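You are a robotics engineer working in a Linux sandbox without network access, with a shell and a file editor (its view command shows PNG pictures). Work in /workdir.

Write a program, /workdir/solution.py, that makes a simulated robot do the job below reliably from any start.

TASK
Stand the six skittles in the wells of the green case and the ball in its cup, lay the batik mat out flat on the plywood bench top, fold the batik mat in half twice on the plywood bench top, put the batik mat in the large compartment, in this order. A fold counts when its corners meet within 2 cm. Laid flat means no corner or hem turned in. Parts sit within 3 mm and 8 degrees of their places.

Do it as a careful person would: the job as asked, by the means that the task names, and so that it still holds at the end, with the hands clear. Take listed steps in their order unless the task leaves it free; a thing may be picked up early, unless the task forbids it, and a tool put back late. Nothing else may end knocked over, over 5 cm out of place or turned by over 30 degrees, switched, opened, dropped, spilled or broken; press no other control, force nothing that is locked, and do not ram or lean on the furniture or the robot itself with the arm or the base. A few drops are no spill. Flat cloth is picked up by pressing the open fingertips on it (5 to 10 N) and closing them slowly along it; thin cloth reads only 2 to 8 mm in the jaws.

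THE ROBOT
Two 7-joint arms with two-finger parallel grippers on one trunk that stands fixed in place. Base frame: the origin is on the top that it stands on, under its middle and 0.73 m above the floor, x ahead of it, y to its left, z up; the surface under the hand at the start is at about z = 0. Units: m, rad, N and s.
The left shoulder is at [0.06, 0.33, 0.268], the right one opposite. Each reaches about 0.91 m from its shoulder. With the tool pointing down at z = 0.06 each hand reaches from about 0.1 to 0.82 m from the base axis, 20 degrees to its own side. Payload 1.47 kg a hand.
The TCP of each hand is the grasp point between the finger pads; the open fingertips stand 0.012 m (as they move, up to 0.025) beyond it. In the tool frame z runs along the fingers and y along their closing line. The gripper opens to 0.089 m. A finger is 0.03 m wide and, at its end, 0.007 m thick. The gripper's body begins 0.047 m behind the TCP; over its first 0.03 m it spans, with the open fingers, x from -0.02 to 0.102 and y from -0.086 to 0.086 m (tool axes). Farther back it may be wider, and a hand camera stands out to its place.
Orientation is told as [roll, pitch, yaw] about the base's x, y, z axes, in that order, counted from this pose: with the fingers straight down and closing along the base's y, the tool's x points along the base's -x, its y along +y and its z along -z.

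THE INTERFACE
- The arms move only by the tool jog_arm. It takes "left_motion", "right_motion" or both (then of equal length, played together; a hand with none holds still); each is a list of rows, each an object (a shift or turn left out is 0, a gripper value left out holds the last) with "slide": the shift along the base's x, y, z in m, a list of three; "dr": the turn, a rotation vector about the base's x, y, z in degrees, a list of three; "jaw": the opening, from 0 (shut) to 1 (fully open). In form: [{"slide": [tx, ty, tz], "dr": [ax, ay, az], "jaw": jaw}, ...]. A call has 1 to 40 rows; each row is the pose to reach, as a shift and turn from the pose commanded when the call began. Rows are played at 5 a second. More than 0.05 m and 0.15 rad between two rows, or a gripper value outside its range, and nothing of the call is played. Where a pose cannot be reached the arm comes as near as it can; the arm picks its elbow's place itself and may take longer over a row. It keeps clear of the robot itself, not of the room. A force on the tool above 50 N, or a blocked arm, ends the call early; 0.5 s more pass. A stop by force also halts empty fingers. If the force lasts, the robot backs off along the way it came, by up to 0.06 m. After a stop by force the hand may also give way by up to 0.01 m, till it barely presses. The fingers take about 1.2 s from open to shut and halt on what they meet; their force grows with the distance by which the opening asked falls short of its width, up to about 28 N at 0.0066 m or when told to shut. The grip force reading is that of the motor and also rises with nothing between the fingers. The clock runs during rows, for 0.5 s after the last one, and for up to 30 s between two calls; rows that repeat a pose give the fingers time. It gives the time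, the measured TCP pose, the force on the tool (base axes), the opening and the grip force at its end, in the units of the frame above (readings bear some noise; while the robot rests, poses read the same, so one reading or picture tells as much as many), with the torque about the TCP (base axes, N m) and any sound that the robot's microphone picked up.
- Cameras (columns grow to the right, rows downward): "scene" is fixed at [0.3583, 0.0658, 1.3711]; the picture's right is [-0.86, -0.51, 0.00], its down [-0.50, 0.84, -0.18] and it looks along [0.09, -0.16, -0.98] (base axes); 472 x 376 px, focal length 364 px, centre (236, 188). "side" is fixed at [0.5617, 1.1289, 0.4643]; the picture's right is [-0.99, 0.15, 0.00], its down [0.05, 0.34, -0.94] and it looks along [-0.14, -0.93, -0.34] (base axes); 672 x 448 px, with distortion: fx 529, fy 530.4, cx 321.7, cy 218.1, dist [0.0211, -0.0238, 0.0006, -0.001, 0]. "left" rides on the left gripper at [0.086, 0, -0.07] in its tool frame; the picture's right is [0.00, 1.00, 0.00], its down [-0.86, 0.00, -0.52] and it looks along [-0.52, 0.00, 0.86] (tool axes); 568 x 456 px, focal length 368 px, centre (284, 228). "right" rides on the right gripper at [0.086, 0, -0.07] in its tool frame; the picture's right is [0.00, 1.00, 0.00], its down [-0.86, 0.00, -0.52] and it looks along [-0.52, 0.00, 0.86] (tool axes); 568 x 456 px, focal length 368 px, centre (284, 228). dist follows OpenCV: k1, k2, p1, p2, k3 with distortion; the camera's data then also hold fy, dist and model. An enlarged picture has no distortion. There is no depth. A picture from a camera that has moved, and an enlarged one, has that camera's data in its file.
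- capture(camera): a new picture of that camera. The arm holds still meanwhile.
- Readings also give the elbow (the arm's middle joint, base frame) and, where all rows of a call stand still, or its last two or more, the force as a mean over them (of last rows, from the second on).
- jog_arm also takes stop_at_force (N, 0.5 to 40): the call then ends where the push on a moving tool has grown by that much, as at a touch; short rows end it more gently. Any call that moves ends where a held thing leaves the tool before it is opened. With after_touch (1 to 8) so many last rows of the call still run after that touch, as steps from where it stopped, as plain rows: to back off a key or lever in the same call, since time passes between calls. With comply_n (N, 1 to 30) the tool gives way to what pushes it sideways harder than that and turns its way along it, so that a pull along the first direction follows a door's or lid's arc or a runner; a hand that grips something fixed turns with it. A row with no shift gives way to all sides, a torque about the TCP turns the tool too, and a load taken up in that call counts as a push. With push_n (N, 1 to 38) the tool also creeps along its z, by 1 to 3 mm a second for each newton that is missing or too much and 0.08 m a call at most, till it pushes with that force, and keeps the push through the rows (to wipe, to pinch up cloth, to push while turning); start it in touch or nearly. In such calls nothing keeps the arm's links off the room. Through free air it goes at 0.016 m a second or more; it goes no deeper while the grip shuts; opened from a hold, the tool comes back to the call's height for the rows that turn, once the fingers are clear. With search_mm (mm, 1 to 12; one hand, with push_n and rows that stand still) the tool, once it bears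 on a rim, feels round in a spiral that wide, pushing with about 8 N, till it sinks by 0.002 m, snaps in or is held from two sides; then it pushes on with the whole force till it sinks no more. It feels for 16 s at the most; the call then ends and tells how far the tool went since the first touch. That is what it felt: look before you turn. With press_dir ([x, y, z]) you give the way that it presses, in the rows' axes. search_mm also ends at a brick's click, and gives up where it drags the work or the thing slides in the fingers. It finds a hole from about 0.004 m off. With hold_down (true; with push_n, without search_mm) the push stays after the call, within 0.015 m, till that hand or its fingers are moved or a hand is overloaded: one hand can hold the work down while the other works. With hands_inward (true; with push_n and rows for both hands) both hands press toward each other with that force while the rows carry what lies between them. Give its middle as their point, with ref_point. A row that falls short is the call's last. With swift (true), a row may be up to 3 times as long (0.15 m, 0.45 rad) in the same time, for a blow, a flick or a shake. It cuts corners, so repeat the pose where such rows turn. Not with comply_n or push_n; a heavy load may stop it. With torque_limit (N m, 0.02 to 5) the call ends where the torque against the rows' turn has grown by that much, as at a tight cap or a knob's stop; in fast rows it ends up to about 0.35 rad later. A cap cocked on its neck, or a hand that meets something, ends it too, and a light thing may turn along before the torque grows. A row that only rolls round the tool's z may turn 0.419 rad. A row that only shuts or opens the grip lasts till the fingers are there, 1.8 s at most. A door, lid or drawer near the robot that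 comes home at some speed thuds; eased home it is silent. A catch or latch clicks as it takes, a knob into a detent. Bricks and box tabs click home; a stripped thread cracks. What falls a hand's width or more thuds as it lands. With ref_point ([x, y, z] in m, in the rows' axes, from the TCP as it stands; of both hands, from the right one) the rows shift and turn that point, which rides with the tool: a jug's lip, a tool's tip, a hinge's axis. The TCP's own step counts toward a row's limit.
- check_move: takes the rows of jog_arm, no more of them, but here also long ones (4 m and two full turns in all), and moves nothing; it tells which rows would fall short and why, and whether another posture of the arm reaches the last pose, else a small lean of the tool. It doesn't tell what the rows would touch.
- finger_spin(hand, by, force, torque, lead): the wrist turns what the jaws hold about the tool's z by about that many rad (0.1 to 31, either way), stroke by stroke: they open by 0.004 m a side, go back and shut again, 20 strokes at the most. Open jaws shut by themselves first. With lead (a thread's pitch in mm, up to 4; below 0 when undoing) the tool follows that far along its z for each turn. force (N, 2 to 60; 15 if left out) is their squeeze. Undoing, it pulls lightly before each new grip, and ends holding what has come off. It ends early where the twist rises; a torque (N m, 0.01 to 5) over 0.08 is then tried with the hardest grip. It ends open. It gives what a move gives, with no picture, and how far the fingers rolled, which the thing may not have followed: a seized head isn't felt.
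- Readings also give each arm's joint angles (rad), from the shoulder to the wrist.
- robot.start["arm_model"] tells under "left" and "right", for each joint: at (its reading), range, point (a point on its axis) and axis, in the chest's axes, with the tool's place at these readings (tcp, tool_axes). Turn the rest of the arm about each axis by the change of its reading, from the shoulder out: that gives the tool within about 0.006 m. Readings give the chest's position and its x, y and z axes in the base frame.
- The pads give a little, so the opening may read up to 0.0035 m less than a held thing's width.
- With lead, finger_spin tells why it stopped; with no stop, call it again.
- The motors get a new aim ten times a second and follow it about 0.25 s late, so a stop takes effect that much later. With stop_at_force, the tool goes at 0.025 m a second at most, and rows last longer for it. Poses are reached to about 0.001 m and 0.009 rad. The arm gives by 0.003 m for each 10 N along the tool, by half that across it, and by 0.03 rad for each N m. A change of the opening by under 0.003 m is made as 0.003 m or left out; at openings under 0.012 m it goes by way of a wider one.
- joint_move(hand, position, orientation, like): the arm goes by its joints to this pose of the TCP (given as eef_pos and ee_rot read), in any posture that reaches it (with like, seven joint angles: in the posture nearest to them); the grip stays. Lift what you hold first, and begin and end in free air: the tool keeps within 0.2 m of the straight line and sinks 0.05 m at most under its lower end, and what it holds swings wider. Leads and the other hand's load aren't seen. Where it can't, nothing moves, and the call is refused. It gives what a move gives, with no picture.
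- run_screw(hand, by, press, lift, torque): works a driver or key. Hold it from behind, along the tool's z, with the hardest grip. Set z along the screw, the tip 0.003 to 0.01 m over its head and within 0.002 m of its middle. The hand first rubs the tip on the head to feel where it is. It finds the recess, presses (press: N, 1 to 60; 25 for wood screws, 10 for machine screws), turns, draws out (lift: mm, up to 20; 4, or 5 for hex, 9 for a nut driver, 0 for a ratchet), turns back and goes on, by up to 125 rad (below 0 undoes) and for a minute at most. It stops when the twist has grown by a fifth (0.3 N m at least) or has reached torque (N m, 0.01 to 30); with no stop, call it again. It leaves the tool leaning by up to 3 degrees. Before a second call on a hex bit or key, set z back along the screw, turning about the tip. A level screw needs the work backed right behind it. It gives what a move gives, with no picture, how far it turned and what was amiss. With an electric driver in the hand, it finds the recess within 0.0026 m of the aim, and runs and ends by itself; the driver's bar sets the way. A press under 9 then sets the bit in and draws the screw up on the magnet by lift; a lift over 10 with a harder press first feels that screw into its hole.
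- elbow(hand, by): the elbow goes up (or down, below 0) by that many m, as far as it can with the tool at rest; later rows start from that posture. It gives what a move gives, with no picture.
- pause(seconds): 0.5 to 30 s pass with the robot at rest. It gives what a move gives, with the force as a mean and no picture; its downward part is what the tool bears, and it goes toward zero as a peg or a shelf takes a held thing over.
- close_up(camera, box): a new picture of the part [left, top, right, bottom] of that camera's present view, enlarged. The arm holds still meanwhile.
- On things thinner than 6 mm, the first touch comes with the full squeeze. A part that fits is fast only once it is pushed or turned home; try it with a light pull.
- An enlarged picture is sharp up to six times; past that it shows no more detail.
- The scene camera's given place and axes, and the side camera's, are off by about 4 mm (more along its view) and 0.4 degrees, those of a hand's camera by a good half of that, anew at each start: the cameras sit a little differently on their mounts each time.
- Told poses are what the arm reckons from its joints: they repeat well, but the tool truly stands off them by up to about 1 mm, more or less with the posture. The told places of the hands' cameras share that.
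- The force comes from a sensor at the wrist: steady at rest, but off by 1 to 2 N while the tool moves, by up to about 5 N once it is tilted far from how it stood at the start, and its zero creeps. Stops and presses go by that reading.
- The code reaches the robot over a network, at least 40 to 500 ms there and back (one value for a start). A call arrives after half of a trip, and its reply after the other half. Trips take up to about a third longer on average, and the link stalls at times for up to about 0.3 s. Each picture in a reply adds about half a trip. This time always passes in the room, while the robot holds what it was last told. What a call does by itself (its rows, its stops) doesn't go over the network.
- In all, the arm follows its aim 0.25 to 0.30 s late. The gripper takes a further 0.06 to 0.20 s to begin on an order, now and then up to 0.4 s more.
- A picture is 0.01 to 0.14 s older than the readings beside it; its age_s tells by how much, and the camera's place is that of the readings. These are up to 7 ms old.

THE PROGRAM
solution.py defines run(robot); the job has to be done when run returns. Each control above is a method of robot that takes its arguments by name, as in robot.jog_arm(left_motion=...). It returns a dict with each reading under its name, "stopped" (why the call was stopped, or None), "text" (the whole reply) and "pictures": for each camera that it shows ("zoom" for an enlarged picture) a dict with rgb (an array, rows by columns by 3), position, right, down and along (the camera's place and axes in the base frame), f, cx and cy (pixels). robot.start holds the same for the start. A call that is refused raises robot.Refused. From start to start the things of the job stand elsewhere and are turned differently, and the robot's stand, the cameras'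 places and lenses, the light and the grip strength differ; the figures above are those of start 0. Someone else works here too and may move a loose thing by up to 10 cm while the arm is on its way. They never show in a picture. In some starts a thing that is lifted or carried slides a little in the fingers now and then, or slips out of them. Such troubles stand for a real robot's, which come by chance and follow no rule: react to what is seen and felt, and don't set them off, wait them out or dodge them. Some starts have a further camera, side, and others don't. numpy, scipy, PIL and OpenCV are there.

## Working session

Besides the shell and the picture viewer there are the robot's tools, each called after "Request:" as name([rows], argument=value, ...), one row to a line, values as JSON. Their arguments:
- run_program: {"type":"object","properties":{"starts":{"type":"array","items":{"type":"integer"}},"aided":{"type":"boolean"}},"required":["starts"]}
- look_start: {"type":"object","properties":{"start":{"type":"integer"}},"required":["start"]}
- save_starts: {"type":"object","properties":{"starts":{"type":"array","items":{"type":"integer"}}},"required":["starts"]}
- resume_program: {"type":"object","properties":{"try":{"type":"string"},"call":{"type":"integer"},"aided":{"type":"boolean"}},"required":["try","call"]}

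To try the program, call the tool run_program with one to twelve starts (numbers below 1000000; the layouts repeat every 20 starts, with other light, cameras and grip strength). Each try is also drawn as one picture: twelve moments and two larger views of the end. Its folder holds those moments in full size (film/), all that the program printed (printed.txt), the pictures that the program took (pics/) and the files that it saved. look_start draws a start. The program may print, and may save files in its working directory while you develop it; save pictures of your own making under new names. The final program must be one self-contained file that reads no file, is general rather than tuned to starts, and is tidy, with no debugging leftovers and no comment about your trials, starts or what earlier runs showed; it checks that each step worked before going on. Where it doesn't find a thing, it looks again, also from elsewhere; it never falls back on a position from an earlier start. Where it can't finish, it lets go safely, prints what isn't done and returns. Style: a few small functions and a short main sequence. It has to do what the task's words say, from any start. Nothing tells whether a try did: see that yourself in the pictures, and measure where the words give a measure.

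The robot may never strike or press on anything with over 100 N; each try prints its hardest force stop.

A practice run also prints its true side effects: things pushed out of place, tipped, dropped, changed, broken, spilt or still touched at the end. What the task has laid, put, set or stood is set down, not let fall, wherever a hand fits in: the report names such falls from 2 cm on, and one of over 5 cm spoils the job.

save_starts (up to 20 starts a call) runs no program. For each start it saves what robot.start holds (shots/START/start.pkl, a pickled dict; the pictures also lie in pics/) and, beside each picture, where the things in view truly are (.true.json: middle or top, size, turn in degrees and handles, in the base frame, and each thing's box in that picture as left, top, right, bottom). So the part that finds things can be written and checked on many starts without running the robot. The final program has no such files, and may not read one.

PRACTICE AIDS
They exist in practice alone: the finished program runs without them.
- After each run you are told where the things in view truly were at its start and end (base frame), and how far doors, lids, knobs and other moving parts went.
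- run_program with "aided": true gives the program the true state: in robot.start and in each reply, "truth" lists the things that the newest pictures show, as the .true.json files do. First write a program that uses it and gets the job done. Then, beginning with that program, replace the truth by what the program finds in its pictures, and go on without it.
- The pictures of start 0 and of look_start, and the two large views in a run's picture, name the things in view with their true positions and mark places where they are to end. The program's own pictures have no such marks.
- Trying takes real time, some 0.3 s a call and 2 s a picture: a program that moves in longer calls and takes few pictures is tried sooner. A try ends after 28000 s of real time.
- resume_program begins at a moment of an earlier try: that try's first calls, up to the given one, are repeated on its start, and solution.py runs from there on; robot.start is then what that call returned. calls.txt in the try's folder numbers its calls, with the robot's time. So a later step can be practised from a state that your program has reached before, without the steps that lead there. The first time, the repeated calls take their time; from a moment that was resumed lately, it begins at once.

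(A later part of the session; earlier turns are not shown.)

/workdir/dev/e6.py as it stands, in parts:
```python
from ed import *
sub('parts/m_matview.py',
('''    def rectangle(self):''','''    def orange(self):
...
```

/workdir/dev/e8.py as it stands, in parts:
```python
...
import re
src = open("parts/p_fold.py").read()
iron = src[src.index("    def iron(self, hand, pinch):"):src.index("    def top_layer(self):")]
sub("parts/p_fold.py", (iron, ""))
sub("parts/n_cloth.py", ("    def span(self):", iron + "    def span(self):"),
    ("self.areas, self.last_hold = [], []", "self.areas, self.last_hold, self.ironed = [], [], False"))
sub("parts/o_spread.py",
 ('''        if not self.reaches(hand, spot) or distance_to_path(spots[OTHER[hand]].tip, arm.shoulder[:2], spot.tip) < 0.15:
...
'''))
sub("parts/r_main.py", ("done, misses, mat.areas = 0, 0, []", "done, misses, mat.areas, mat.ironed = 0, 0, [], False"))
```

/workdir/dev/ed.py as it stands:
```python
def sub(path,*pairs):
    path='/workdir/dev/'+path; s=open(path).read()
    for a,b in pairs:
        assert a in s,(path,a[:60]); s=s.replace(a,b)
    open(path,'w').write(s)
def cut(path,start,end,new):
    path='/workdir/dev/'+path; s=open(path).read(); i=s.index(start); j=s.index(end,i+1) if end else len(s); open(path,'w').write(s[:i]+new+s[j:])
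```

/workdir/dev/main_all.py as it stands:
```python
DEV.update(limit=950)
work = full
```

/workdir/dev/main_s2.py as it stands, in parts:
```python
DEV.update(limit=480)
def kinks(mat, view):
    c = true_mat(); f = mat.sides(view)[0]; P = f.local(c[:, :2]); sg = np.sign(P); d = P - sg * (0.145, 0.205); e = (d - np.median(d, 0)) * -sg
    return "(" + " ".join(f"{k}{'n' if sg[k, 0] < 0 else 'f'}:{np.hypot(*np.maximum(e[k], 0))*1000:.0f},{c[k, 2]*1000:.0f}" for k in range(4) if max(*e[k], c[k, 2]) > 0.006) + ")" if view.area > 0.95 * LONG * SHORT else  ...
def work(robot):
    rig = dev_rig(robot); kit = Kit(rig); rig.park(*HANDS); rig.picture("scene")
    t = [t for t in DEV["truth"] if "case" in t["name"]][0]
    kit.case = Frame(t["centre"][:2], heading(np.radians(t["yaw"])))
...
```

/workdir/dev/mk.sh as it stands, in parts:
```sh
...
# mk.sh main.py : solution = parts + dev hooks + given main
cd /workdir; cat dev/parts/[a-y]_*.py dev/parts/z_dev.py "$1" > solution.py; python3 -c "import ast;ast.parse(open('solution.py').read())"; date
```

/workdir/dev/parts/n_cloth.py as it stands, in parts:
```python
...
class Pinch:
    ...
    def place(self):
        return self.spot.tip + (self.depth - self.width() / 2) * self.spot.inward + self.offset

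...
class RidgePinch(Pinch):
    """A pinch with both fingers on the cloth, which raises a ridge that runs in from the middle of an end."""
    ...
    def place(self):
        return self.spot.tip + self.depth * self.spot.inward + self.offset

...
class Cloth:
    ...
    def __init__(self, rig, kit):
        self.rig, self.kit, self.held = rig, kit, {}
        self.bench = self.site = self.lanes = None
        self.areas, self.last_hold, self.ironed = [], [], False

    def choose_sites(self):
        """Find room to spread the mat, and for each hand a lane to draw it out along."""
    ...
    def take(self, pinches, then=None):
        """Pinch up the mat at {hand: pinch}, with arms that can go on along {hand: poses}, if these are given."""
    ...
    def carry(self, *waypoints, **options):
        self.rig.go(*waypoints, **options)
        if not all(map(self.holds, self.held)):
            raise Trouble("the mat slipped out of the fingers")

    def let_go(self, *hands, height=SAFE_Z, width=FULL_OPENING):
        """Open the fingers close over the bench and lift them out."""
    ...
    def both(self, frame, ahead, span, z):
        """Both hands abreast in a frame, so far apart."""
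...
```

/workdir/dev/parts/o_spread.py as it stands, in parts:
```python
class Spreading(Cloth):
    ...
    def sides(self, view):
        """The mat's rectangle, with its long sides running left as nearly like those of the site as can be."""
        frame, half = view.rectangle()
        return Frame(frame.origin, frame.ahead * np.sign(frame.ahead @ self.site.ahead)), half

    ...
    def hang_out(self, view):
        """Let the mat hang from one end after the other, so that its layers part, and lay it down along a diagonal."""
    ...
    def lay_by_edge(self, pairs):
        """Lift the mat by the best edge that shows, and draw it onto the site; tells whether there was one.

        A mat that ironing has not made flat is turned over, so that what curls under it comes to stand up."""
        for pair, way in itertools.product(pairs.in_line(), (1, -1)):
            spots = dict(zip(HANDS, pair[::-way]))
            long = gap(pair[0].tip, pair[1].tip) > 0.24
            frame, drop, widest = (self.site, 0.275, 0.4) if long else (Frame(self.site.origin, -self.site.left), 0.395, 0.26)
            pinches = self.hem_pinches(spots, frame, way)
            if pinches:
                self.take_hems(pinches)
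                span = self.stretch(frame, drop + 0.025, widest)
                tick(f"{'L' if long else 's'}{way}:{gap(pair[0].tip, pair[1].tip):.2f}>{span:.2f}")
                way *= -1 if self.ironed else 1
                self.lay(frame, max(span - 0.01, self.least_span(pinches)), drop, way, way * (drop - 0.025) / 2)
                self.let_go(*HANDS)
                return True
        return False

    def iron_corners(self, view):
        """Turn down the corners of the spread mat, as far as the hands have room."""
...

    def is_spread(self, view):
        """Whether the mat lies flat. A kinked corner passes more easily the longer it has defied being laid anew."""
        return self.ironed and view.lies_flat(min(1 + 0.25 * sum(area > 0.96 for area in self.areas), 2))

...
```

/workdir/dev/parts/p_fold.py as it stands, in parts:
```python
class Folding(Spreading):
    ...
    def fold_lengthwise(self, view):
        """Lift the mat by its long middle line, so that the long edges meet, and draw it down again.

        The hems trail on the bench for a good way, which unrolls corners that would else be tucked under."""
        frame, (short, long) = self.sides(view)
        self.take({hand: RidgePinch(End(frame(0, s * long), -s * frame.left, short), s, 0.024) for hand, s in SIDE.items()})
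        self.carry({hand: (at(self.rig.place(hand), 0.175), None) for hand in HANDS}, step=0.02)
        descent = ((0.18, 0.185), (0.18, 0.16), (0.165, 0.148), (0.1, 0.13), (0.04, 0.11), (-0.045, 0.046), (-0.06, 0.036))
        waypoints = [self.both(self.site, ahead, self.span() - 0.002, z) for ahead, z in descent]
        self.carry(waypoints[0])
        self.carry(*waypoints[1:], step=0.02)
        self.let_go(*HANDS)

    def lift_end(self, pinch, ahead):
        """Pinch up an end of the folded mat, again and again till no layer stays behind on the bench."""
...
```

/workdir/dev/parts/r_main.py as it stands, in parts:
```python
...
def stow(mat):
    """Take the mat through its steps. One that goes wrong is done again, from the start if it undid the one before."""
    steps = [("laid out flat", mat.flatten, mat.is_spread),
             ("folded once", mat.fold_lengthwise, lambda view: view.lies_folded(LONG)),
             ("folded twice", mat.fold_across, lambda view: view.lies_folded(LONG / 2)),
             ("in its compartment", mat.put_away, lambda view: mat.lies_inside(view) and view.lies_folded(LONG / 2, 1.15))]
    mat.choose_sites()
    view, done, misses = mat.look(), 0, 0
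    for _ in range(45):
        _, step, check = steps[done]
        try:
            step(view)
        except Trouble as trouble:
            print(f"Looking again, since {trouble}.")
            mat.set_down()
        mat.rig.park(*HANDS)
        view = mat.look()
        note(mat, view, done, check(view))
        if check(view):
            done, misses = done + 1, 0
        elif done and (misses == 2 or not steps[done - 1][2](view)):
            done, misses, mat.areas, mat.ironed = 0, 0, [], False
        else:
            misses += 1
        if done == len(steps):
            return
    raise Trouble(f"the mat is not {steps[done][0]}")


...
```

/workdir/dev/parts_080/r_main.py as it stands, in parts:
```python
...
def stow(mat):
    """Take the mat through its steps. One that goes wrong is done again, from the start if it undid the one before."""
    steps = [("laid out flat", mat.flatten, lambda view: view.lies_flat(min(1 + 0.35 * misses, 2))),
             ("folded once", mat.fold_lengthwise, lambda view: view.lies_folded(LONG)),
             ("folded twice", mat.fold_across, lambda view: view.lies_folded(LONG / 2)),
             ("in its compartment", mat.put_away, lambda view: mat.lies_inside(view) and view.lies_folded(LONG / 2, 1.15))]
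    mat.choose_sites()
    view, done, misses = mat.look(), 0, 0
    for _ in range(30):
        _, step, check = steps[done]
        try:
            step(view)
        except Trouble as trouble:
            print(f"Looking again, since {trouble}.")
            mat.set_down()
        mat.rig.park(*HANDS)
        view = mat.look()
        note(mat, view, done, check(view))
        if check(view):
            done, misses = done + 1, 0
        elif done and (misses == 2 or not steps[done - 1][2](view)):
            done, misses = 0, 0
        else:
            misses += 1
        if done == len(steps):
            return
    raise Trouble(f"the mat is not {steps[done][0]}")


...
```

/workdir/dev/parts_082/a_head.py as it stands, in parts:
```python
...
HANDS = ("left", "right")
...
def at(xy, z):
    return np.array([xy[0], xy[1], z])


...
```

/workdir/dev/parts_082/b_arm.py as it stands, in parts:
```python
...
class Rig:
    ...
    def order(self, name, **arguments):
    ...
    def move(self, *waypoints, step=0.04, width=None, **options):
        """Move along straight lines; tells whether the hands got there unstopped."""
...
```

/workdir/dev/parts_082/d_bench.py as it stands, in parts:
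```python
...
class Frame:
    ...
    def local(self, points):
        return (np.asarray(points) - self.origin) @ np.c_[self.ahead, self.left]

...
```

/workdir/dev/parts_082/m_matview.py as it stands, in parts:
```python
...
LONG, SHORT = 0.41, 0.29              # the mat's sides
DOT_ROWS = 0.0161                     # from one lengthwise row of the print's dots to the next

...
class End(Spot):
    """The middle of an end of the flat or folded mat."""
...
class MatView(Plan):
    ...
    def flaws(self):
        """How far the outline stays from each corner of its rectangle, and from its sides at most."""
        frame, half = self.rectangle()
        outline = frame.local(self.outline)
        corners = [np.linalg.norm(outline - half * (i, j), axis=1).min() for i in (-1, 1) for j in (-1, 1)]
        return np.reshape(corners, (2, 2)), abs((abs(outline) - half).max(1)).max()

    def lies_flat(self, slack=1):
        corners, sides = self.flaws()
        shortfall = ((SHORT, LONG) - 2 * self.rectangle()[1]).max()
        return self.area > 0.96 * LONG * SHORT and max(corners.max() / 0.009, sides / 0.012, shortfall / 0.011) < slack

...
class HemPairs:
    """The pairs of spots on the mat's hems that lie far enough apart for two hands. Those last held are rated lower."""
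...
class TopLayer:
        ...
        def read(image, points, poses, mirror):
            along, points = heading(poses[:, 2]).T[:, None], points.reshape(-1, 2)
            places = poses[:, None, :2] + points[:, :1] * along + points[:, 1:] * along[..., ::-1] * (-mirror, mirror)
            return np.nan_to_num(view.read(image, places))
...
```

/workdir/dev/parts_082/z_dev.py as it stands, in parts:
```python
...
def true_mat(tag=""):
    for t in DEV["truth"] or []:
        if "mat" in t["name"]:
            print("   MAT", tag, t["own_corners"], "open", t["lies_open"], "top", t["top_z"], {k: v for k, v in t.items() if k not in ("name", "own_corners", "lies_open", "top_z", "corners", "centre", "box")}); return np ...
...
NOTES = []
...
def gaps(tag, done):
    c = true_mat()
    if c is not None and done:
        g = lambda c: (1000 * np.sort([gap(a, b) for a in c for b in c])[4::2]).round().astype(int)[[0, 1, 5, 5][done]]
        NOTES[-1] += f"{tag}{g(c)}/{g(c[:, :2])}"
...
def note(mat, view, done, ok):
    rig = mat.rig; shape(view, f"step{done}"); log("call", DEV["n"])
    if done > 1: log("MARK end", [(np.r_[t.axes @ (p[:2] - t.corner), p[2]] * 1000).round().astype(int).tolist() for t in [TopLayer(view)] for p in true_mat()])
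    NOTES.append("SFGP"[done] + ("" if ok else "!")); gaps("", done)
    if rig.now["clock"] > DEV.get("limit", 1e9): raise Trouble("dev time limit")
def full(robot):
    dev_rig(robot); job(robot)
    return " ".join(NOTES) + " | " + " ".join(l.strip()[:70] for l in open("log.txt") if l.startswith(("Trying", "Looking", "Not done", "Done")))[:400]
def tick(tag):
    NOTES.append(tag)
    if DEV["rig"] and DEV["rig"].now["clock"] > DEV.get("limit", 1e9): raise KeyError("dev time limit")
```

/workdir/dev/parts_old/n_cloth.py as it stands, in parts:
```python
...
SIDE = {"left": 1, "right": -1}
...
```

```bash
cd /workdir/dev; cat > e9.py <<'EOF'
from ed import *
cut("parts/p_fold.py", '''        """Lift the mat by its long middle line''', "        self.let_go(*HANDS)\n\n    def lift_end", '''        """Lift the mat by its long middle line, so that the long edges meet, and draw it down again.

        The hems land in a swift move that makes them trail, or else one that curls outward would be tucked under."""
        frame, (short, long) = self.sides(view)
        self.take({hand: RidgePinch(End(frame(0, s * long), -s * frame.left, short), s, 0.024) for hand, s in SIDE.items()})
        self.carry({hand: (at(self.rig.place(hand), 0.175), None) for hand in HANDS}, step=0.02)
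        span = self.span() - 0.002
        self.carry(self.both(self.site, 0.18, span - 0.005, 0.185), self.both(self.site, 0.18, span - 0.005, 0.17))
        self.rig.order("pause", seconds=1.0)
        self.carry(self.both(self.site, 0.042, span - 0.005, 0.116), step=0.15, swift=True)
        self.carry(self.both(self.site, -0.045, span, 0.046), self.both(self.site, -0.06, span, 0.036), step=0.02)
''')
cut("parts/o_spread.py", "    def is_spread(self, view):", None, '''    def flips(self):
        return sum(area > NEARLY_FLAT for area in self.areas)

    def is_spread(self, view):
        """Whether the mat lies flat. A kinked corner passes more easily the longer it has defied being laid anew."""
        return self.ironed and view.lies_flat(min(1 + 0.25 * self.flips(), 2))

    def flatten(self, view):
        """Open the mat out further: by its hems as long as that gains ground, else by hanging it. At last, iron it."""
        self.choose_sites()
        if not self.ironed and view.lies_flat(5 if self.flips() else 1.6):
            tick("I")
            return self.iron_corners(view)
        share = float(view.area) / (LONG * SHORT)
        folded, self.ironed = self.ironed and share < 0.7, False
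        self.areas.append(share)
        gaining = not folded and max(self.areas[-2:]) > min(max(self.areas[:-2], default=0) + 0.03, 0.85)
        moves = [self.pull_apart] * (share < 0.28) + [self.lay_by_edge] + [self.pull_apart] * (share < 0.42)
        pairs = HemPairs(view, self.last_hold)
        if not (gaining and any(move(pairs) for move in moves)):
            self.areas = []
            tick("H")
            self.hang_out(view)
''') if False else None
s = open("parts/o_spread.py").read()
s = s[:s.index("    def is_spread(self, view):")] + '''    def flips(self):
        return sum(share > NEARLY_FLAT for share in self.shares)

    def is_spread(self, view):
        """Whether the mat lies flat. A kinked corner passes more easily the longer it has defied being laid anew."""
        return self.ironed and view.lies_flat(min(1 + 0.25 * self.flips(), 2))

    def flatten(self, view):
        """Open the mat out further: by its hems as long as that gains ground, else by hanging it. At last, iron it."""
        self.choose_sites()
        if not self.ironed and view.lies_flat(5 if self.flips() else 1.6):
            tick("I")
            return self.iron_corners(view)
        share = float(view.area) / (LONG * SHORT)
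        folded, self.ironed = self.ironed and share < 0.7, False
        self.shares.append(share)
        gaining = not folded and max(self.shares[-2:]) > min(max(self.shares[:-2], default=0) + 0.03, 0.85)
        moves = [self.pull_apart] * (share < 0.28) + [self.lay_by_edge] + [self.pull_apart] * (share < 0.42)
        pairs = HemPairs(view, self.last_hold)
        if not (gaining and any(move(pairs) for move in moves)):
            self.shares = []
            tick("H")
            self.hang_out(view)
'''
open("parts/o_spread.py", "w").write(s)
sub("parts/o_spread.py", ("A mat that ironing has not made flat is turned over, so that what curls under it comes to stand up.", "A nearly flat mat is flipped, so that a corner that is tucked under comes to the top, where it can be ironed."),
    ("way *= -1 if self.ironed else 1", "way *= -1 if self.shares[-1] > NEARLY_FLAT else 1"))
sub("parts/n_cloth.py", ("self.areas, self.last_hold", "self.shares, self.last_hold"))
sub("parts/m_matview.py", ("DOT_ROWS = ", "NEARLY_FLAT = 0.96                    # the share of its area that a mat covers with no more than a corner turned in\nDOT_ROWS = "), ("self.area > 0.96 * LONG", "self.area > NEARLY_FLAT * LONG"))
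sub("parts/r_main.py", ("done, misses, mat.areas, mat.ironed = 0, 0, [], False", "done, misses = 0, 0"))
sub("parts/z_dev.py", ('''    NOTES.append("SFGP"[done] + ("" if ok else "!")); gaps("", done)''', '''    NOTES.append("SFGP"[done] + ("" if ok else "!") + (kinks(mat, view) if done == 0 else "")); gaps("", done)'''),
 ("def full(robot):", '''def kinks(mat, view):
    c = true_mat()
    if c is None or view.area < 0.95 * LONG * SHORT: return ""
    f = mat.sides(view)[0]; P = f.local(c[:, :2]); sg = np.sign(P); d = P - sg * (0.145, 0.205); e = (d - np.median(d, 0)) * -sg
    return f"{view.flaws()[0].max()*1000:.0f}(" + " ".join(f"{k}{'n' if sg[k, 0] < 0 else 'f'}:{np.hypot(*np.maximum(e[k], 0))*1000:.0f},{c[k, 2]*1000:.0f}" for k in range(4) if max(*e[k], c[k, 2]) > 0.007) + ")"
def full(robot):'''))
EOF
python3 e9.py; cat parts/f_kit.py | sed -n 26,240p; sed -i 's/limit=950/limit=1100/' main_all.py; cd ..; dev/mk.sh dev/main_all.py; sed -n 1,22p dev/parts/p_fold.py
```

```text
class Kit:
    """Standing the skittles in their wells and the ball in its cup, with the left hand."""

    def __init__(self, rig):
        self.rig, self.arm = rig, rig.arms["left"]
        self.case, self.skittles, self.ball = None, [], None
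        self.calibrated, self.load, self.in_hand = False, None, None

    def survey(self):
        """Find the case, and the parts in its frame, with the scene camera."""
        rig = self.rig
        rig.park(*HANDS)
        for _ in range(3):
            rough = CaseView(rig.picture("scene")).rough_case()
            view = rough and CaseView(rig.close_up(rough.origin, 0.22))
            rough = view and view.rough_case()
            case = rough and view.fit_case([rough.moved((0, 0, k * RIGHT_ANGLE)) for k in range(4)])
            if case:
                skittles, ball = view.find_skittles(case), view.find_ball()
                self.case, self.skittles = case, [case.local(foot) for foot in skittles]
                self.ball = None if ball is None else case.local(ball)
                log("survey", case.origin, np.degrees(bearing(case.ahead)), view.quality, np.round(self.skittles, 4).tolist(), self.ball)
                true_parts(self)
                return
        raise Trouble("the case is not to be seen")

    def unmoved(self):
        """Whether the scene camera still sees the case where it was."""
        case = CaseView(self.rig.close_up(self.case.origin, 0.22)).fit_case([self.case], 0)
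        log("unmoved", case and (case.origin - self.case.origin) * 1000)
        return case is not None and gap(case.origin, self.case.origin) < 0.01

    def look(self):
        """A picture from the hand, which also tells where exactly the case stands."""
        view = CaseView(self.rig.picture("left"))
        case = view.fit_case([self.case], 0 if self.calibrated else 4)
        log("look", view.quality, case and ((case.origin - self.case.origin) * 1000, np.degrees(wrap(bearing(case.ahead) - bearing(self.case.ahead)))))
        if case is None:
            raise Trouble("the case is no longer where it was")
        self.case = case
        return view

    def calibrate(self):
        """Look at the wells from three sides, to learn how the hand's and the scene camera truly sit."""
        rig, rough, views = self.rig, self.case, []
        target = at(self.case(0, -0.06), RIM_Z)
        for side in (-1.6, 0.0, 1.6):
            axes = tool(self.arm.outward(target) + side, 0.25, self.arm.outward(target))
            for _ in range(3):
                place, axes = self.arm.leaning(target - axes @ (HAND_CAMERA + 0.24 * CAMERA_VIEW), axes)
            rig.travel({"left": (place, axes)})
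            views.append(self.look())
        self.case, error = calibrate(views, self.case)
        rig.errors["left"] = rig.errors["left"] + error
        scene_axes = np.array([rig.scene[axis] for axis in ("right", "down", "along")])
        rig.errors["scene"] = scene_axes @ at(self.case.origin - rough.origin, 0)
        self.calibrated = True
        log("calibrated", self.case.origin, np.degrees(bearing(self.case.ahead)), rig.errors["left"] * 1000, rig.errors["scene"] * 1000)

    def tops(self):
        """Points round the skittles as they stand in their wells."""
        return self.case.world(np.vstack([hoop(well, 0.012, z)[::6] for well in WELLS for z in (0.05, 0.08)]))

    def free_wells(self):
        return [well for well in WELLS if all(gap(well, skittle) > 0.009 for skittle in self.skittles)]

    def loose_skittles(self):
        return [skittle for skittle in self.skittles if all(gap(well, skittle) > 0.009 for well in WELLS)]

    def ball_in_cup(self):
        return self.ball is not None and gap(self.ball, CUP) < 0.008

    def route(self, foot, target):
        """The way for a part, in the case's frame, and the height its foot needs on it."""
        entry = np.array([target[0], DIVIDER + 0.02])
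        others = [s for s in self.skittles + [self.ball] if s is not None and gap(s, foot) > 0.006]
        room = min((distance_to_path(s, *leg) for s in others for leg in ((foot, entry), (entry, target))), default=1)
        return ([entry, target], RIM_Z + 0.012) if room > 0.031 else ([target], 0.095)

    def ball_grip(self, foot, skittles):
        """The tool's axes that leave most room round the ball at this foot, and that room."""
        floor = np.vstack([hoop(foot, radius, FLOOR_Z) for radius in np.arange(0.01, 0.045, 0.004)])
        walls = np.vstack([WALLS + at((x, y), z) for x in (-0.0015, 0.0015) for y in (-0.0015, 0.0015) for z in (0.001, -0.008)])
        things = self.case.world(np.vstack([floor, walls, *(SKITTLE.skin(0.003)[::5] + at(s, FLOOR_Z) for s in skittles)]))
        centre = at(self.case(*foot), FLOOR_Z + BALL_RADIUS + 0.005 * (gap(foot, CUP) < 0.005))
        choices = []
        for side in np.radians(np.arange(-140, 141, 7)):
            axes = self.arm.leaning(centre + 0.04 * UP, tool(self.arm.outward(centre) + side))[1]
            choices.append((min(hand_clearance((centre - axes @ BALL.in_hand, axes), 0.037, things), 0.006) - 3e-4 * abs(side), axes))
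        return max(choices, key=lambda choice: choice[0])[::-1]

    def pose(self, shape, foot, z, axes):
        """The hand's pose when the part in it has its foot at a place in the case's frame."""
        return {"left": (at(self.case(*foot), z + shape.grip) - axes @ self.in_hand, axes)}

    def foot(self, shape):
        """Where the foot of the part in the hand is now."""
        place, axes = self.rig.pose("left")
        return place + axes @ self.in_hand - shape.grip * UP

    def learn_foot(self, shape, foot):
        self.in_hand = self.in_hand + (foot - self.foot(shape)) @ self.rig.pose("left")[1]

    def holds(self, shape):
        width = 2 * np.interp(shape.grip, shape.heights, shape.radii)
        return width - 0.008 < self.rig.opening("left") < width + 0.004

    def pick(self, shape, foot, axes):
        """Take the part that stands at foot, as the hand's camera finds it."""
        rig, self.in_hand = self.rig, shape.in_hand
        rig.travel(self.pose(shape, foot, 0.115 - shape.grip, axes), {"left": [self.pose(shape, foot, FLOOR_Z, axes)["left"]]}, 0.07)
        seen, score = self.look().fit_part(shape, at(self.case(*foot), FLOOR_Z))
        log("pick", (self.case.local(seen[:2]) - foot) * 1000, score, seen)
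        if score < 0.6 or gap(seen[:2], self.case(*foot)) > 0.012:
            raise Trouble("a part is no longer where it was")
        foot = self.case.local(seen[:2])
        rig.go(self.pose(shape, foot, 0.03, axes), step=0.01, width=0.037 if shape is BALL else 0.034)
        if not rig.move(self.pose(shape, foot, FLOOR_Z, axes), stop_at_force=6):
            raise Trouble("the fingers met something beside a part")
        rig.jaws({"left": 0.0}, rows=5, rest=2)
        if not self.holds(shape):
            raise Trouble("a part was not caught")
        self.load = shape, foot, axes
        self.learn_foot(shape, seen)
        log("in hand", self.in_hand * 1000)
        return foot

    def carry(self, shape, *waypoints):
        self.rig.go(*waypoints, step=0.025)
        if not self.holds(shape):
            raise Trouble("a part slipped out of the fingers")

    def release(self):
        rig, self.load = self.rig, None
        width = rig.opening("left")
        rig.jaws({"left": max(width + 0.006, 0.028)}, rest=1)
        rig.move({"left": (rig.place("left") + 0.04 * UP, None)}, step=0.02)

    def put_back(self):
        """After a mishap: set a part that is still held down where it was taken, and let go."""
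        rig = self.rig
        if self.load and self.holds(self.load[0]):
            shape, foot, axes = self.load
            rig.rise(["left"], SAFE_Z)
            if not self.unmoved():
                self.survey()
            rig.travel(self.pose(shape, foot, FLOOR_Z + 0.012, axes))
            rig.move(self.pose(shape, foot, FLOOR_Z - 0.001, axes), stop_at_force=4)
        if rig.place("left")[2] < SAFE_Z:
            self.release()

    def seat(self, shape, target, rest_z, axes):
        """Lower the held part into its place, aiming by the hand's camera, and let go."""
        rig = self.rig
        for attempt in range(5):
            self.carry(shape, self.pose(shape, target, RIM_Z + 0.004, axes))
            seen, score = self.look().fit_part(shape, self.foot(shape), 0.0015)
            log("held", (seen - self.foot(shape)) * 1000, "tool", (seen - self.foot(shape)) @ axes * 1000, round(score, 2), "lean", round(np.degrees(np.arccos(-axes[2, 2]))))
            true_parts(self, self.foot(shape))
            if score > 0.35:
                self.learn_foot(shape, seen)
            self.carry(shape, self.pose(shape, target, WELL_Z + 0.004, axes))
            rig.move(self.pose(shape, target, rest_z - 0.001, axes), step=0.002, stop_at_force=4)
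            log("short by", (self.foot(shape) - at(self.case(*target), rest_z)) * 1000)
            if self.foot(shape)[2] < rest_z + 0.008:
                return self.release()
            self.learn_foot(shape, at(self.foot(shape), WELL_Z - 0.001))
        raise Trouble("a part would not go into its place")

    def stand_skittle(self, well):
        foot = min(self.loose_skittles(), key=lambda s: (self.route(s, well)[1], gap(s, (0.13, 0.05))))
        stops, z = self.route(foot, well)
        far = at(max(self.case(*foot), self.case(*well), key=self.arm.radius), z + SKITTLE.grip)
        axes = self.arm.leaning(far, tool(self.arm.outward(far)))[1]
        foot = self.pick(SKITTLE, foot, axes)
        self.carry(SKITTLE, *(self.pose(SKITTLE, stop, z, axes) for stop in (foot, *stops)))
        self.seat(SKITTLE, well, FLOOR_Z, axes)

    def cup_ball(self):
        (first, a), (last, b) = (self.ball_grip(foot, self.skittles) for foot in (self.ball, CUP))
        log("ball room", a, b)
        foot = self.pick(BALL, self.ball, first)
        self.carry(BALL, self.pose(BALL, foot, 0.09, first), self.pose(BALL, CUP, 0.09, last))
        self.seat(BALL, CUP, 0.008, last)

    def step(self):
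        """Put one more part in its place; the ball goes last, unless the next skittle would bar its cup."""
        if len(self.skittles) < len(WELLS) or self.ball is None:
            raise Trouble("a part is missing")
        wells = self.free_wells()
        if not self.ball_in_cup():
            if not wells or self.ball_grip(CUP, self.skittles + wells[:1])[1] < self.ball_grip(CUP, [])[1] - 0.001:
                return self.cup_ball()
        self.stand_skittle(wells[0])

    def done(self):
        return not self.free_wells() and self.ball_in_cup()

    def fill(self):
        """Put the parts in their places one by one, looking at the case after each."""
        for _ in range(18):
            try:
                self.survey()
                if self.done():
                    return
                if not self.calibrated:
                    self.calibrate()
                    self.survey()
                self.step()
            except Trouble as trouble:
                print(f"Trying again, since {trouble}.")
                self.put_back()
        raise Trouble("the skittles and the ball would not all go into their places")
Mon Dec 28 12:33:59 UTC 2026


class Folding(Spreading):
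    """Folding the flat mat."""

    def fold_lengthwise(self, view):
        """Lift the mat by its long middle line, so that the long edges meet, and draw it down again.

        The hems land in a swift move that makes them trail, or else one that curls outward would be tucked under."""
        frame, (short, long) = self.sides(view)
        self.take({hand: RidgePinch(End(frame(0, s * long), -s * frame.left, short), s, 0.024) for hand, s in SIDE.items()})
        self.carry({hand: (at(self.rig.place(hand), 0.175), None) for hand in HANDS}, step=0.02)
        span = self.span() - 0.002
        self.carry(self.both(self.site, 0.18, span - 0.005, 0.185), self.both(self.site, 0.18, span - 0.005, 0.17))
        self.rig.order("pause", seconds=1.0)
        self.carry(self.both(self.site, 0.042, span - 0.005, 0.116), step=0.15, swift=True)
        self.carry(self.both(self.site, -0.045, span, 0.046), self.both(self.site, -0.06, span, 0.036), step=0.02)
        self.let_go(*HANDS)

    def lift_end(self, pinch, ahead):
        """Pinch up an end of the folded mat, again and again till no layer stays behind on the bench."""
        rig = self.rig
```

```bash
cd /workdir; grep -n -B3 -A4 "RES hang" runs/088_start143/log.txt | cut -c1-200; tail -16 runs/088_start143/calls.txt; tail -3 solution.py; python3 -c "import ast;ast.parse(open('solution.py').read())"; grep -n "areas" solution.py
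```

```text
26-#17 t585.6 jog_a L [0.507 0.156 0.185] r[  0  -1 115] F[0.0, 0.1, 0.2] o2.9 c0.24 s-0.0 R [ 0.658 -0.166  0.187] r[  0   0 115] F[-0.2, -0.4, -0.3] o2.6 c0.20 s0.8
27-#18 t587.3 jog_a L [0.508 0.158 0.168] r[  0   0 115] F[0.2, 0.4, 0.4] o2.9 c0.24 s-0.0 R [ 0.658 -0.166  0.167] r[  0   0 115] F[-0.6, -0.1, -0.1] o2.6 c0.20 s0.8
28-#19 pic {'camera': 'scene', 'box': [139, 112, 356, 284]}
29:RES hang [[165, 208, 13], [172, -207, 9], [190, -210, 12], [204, 201, 21]] 418
30-#20 pic {'camera': 'side'}
31-#21 pic {'camera': 'side', 'box': [266, 202, 426, 308]}
32-#22 t589.9 jog_a L [0.382 0.1   0.115] r[  0   0 115] F[0.6, 0.0, 0.6] o2.9 c0.22 s-0.0 R [ 0.532 -0.225  0.115] r[  0   0 115] F[-0.2, -0.3, 0.1] o2.6 c0.14 s0.7
33-#23 pic {'camera': 'scene', 'box': [139, 112, 356, 284]}
317 583.1 s jog_arm
318 585.6 s jog_arm
319 587.3 s jog_arm
320 587.5 s close_up
321 587.7 s capture
322 588.0 s close_up
323 589.9 s jog_arm
324 590.1 s close_up
325 590.4 s close_up
326 593.5 s jog_arm
327 595.6 s jog_arm
328 597.1 s jog_arm
329 599.8 s joint_move
330 602.2 s joint_move
331 602.3 s capture
332 603.0 s close_up
    if DEV["rig"] and DEV["rig"].now["clock"] > DEV.get("limit", 1e9): raise KeyError("dev time limit")
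DEV.update(limit=1100)
work = full
585:        """The places and areas of the patches of a mask, the largest first."""
```

```bash
cd /workdir; sed -i 's/self.site, 0.042, span - 0.005, 0.116/self.site, 0.044, span - 0.005, 0.117/' dev/parts/p_fold.py; rm -rf dev/parts_089; cp -r dev/parts dev/parts_089; dev/mk.sh dev/main_all.py
```

```text
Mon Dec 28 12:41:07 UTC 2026
```

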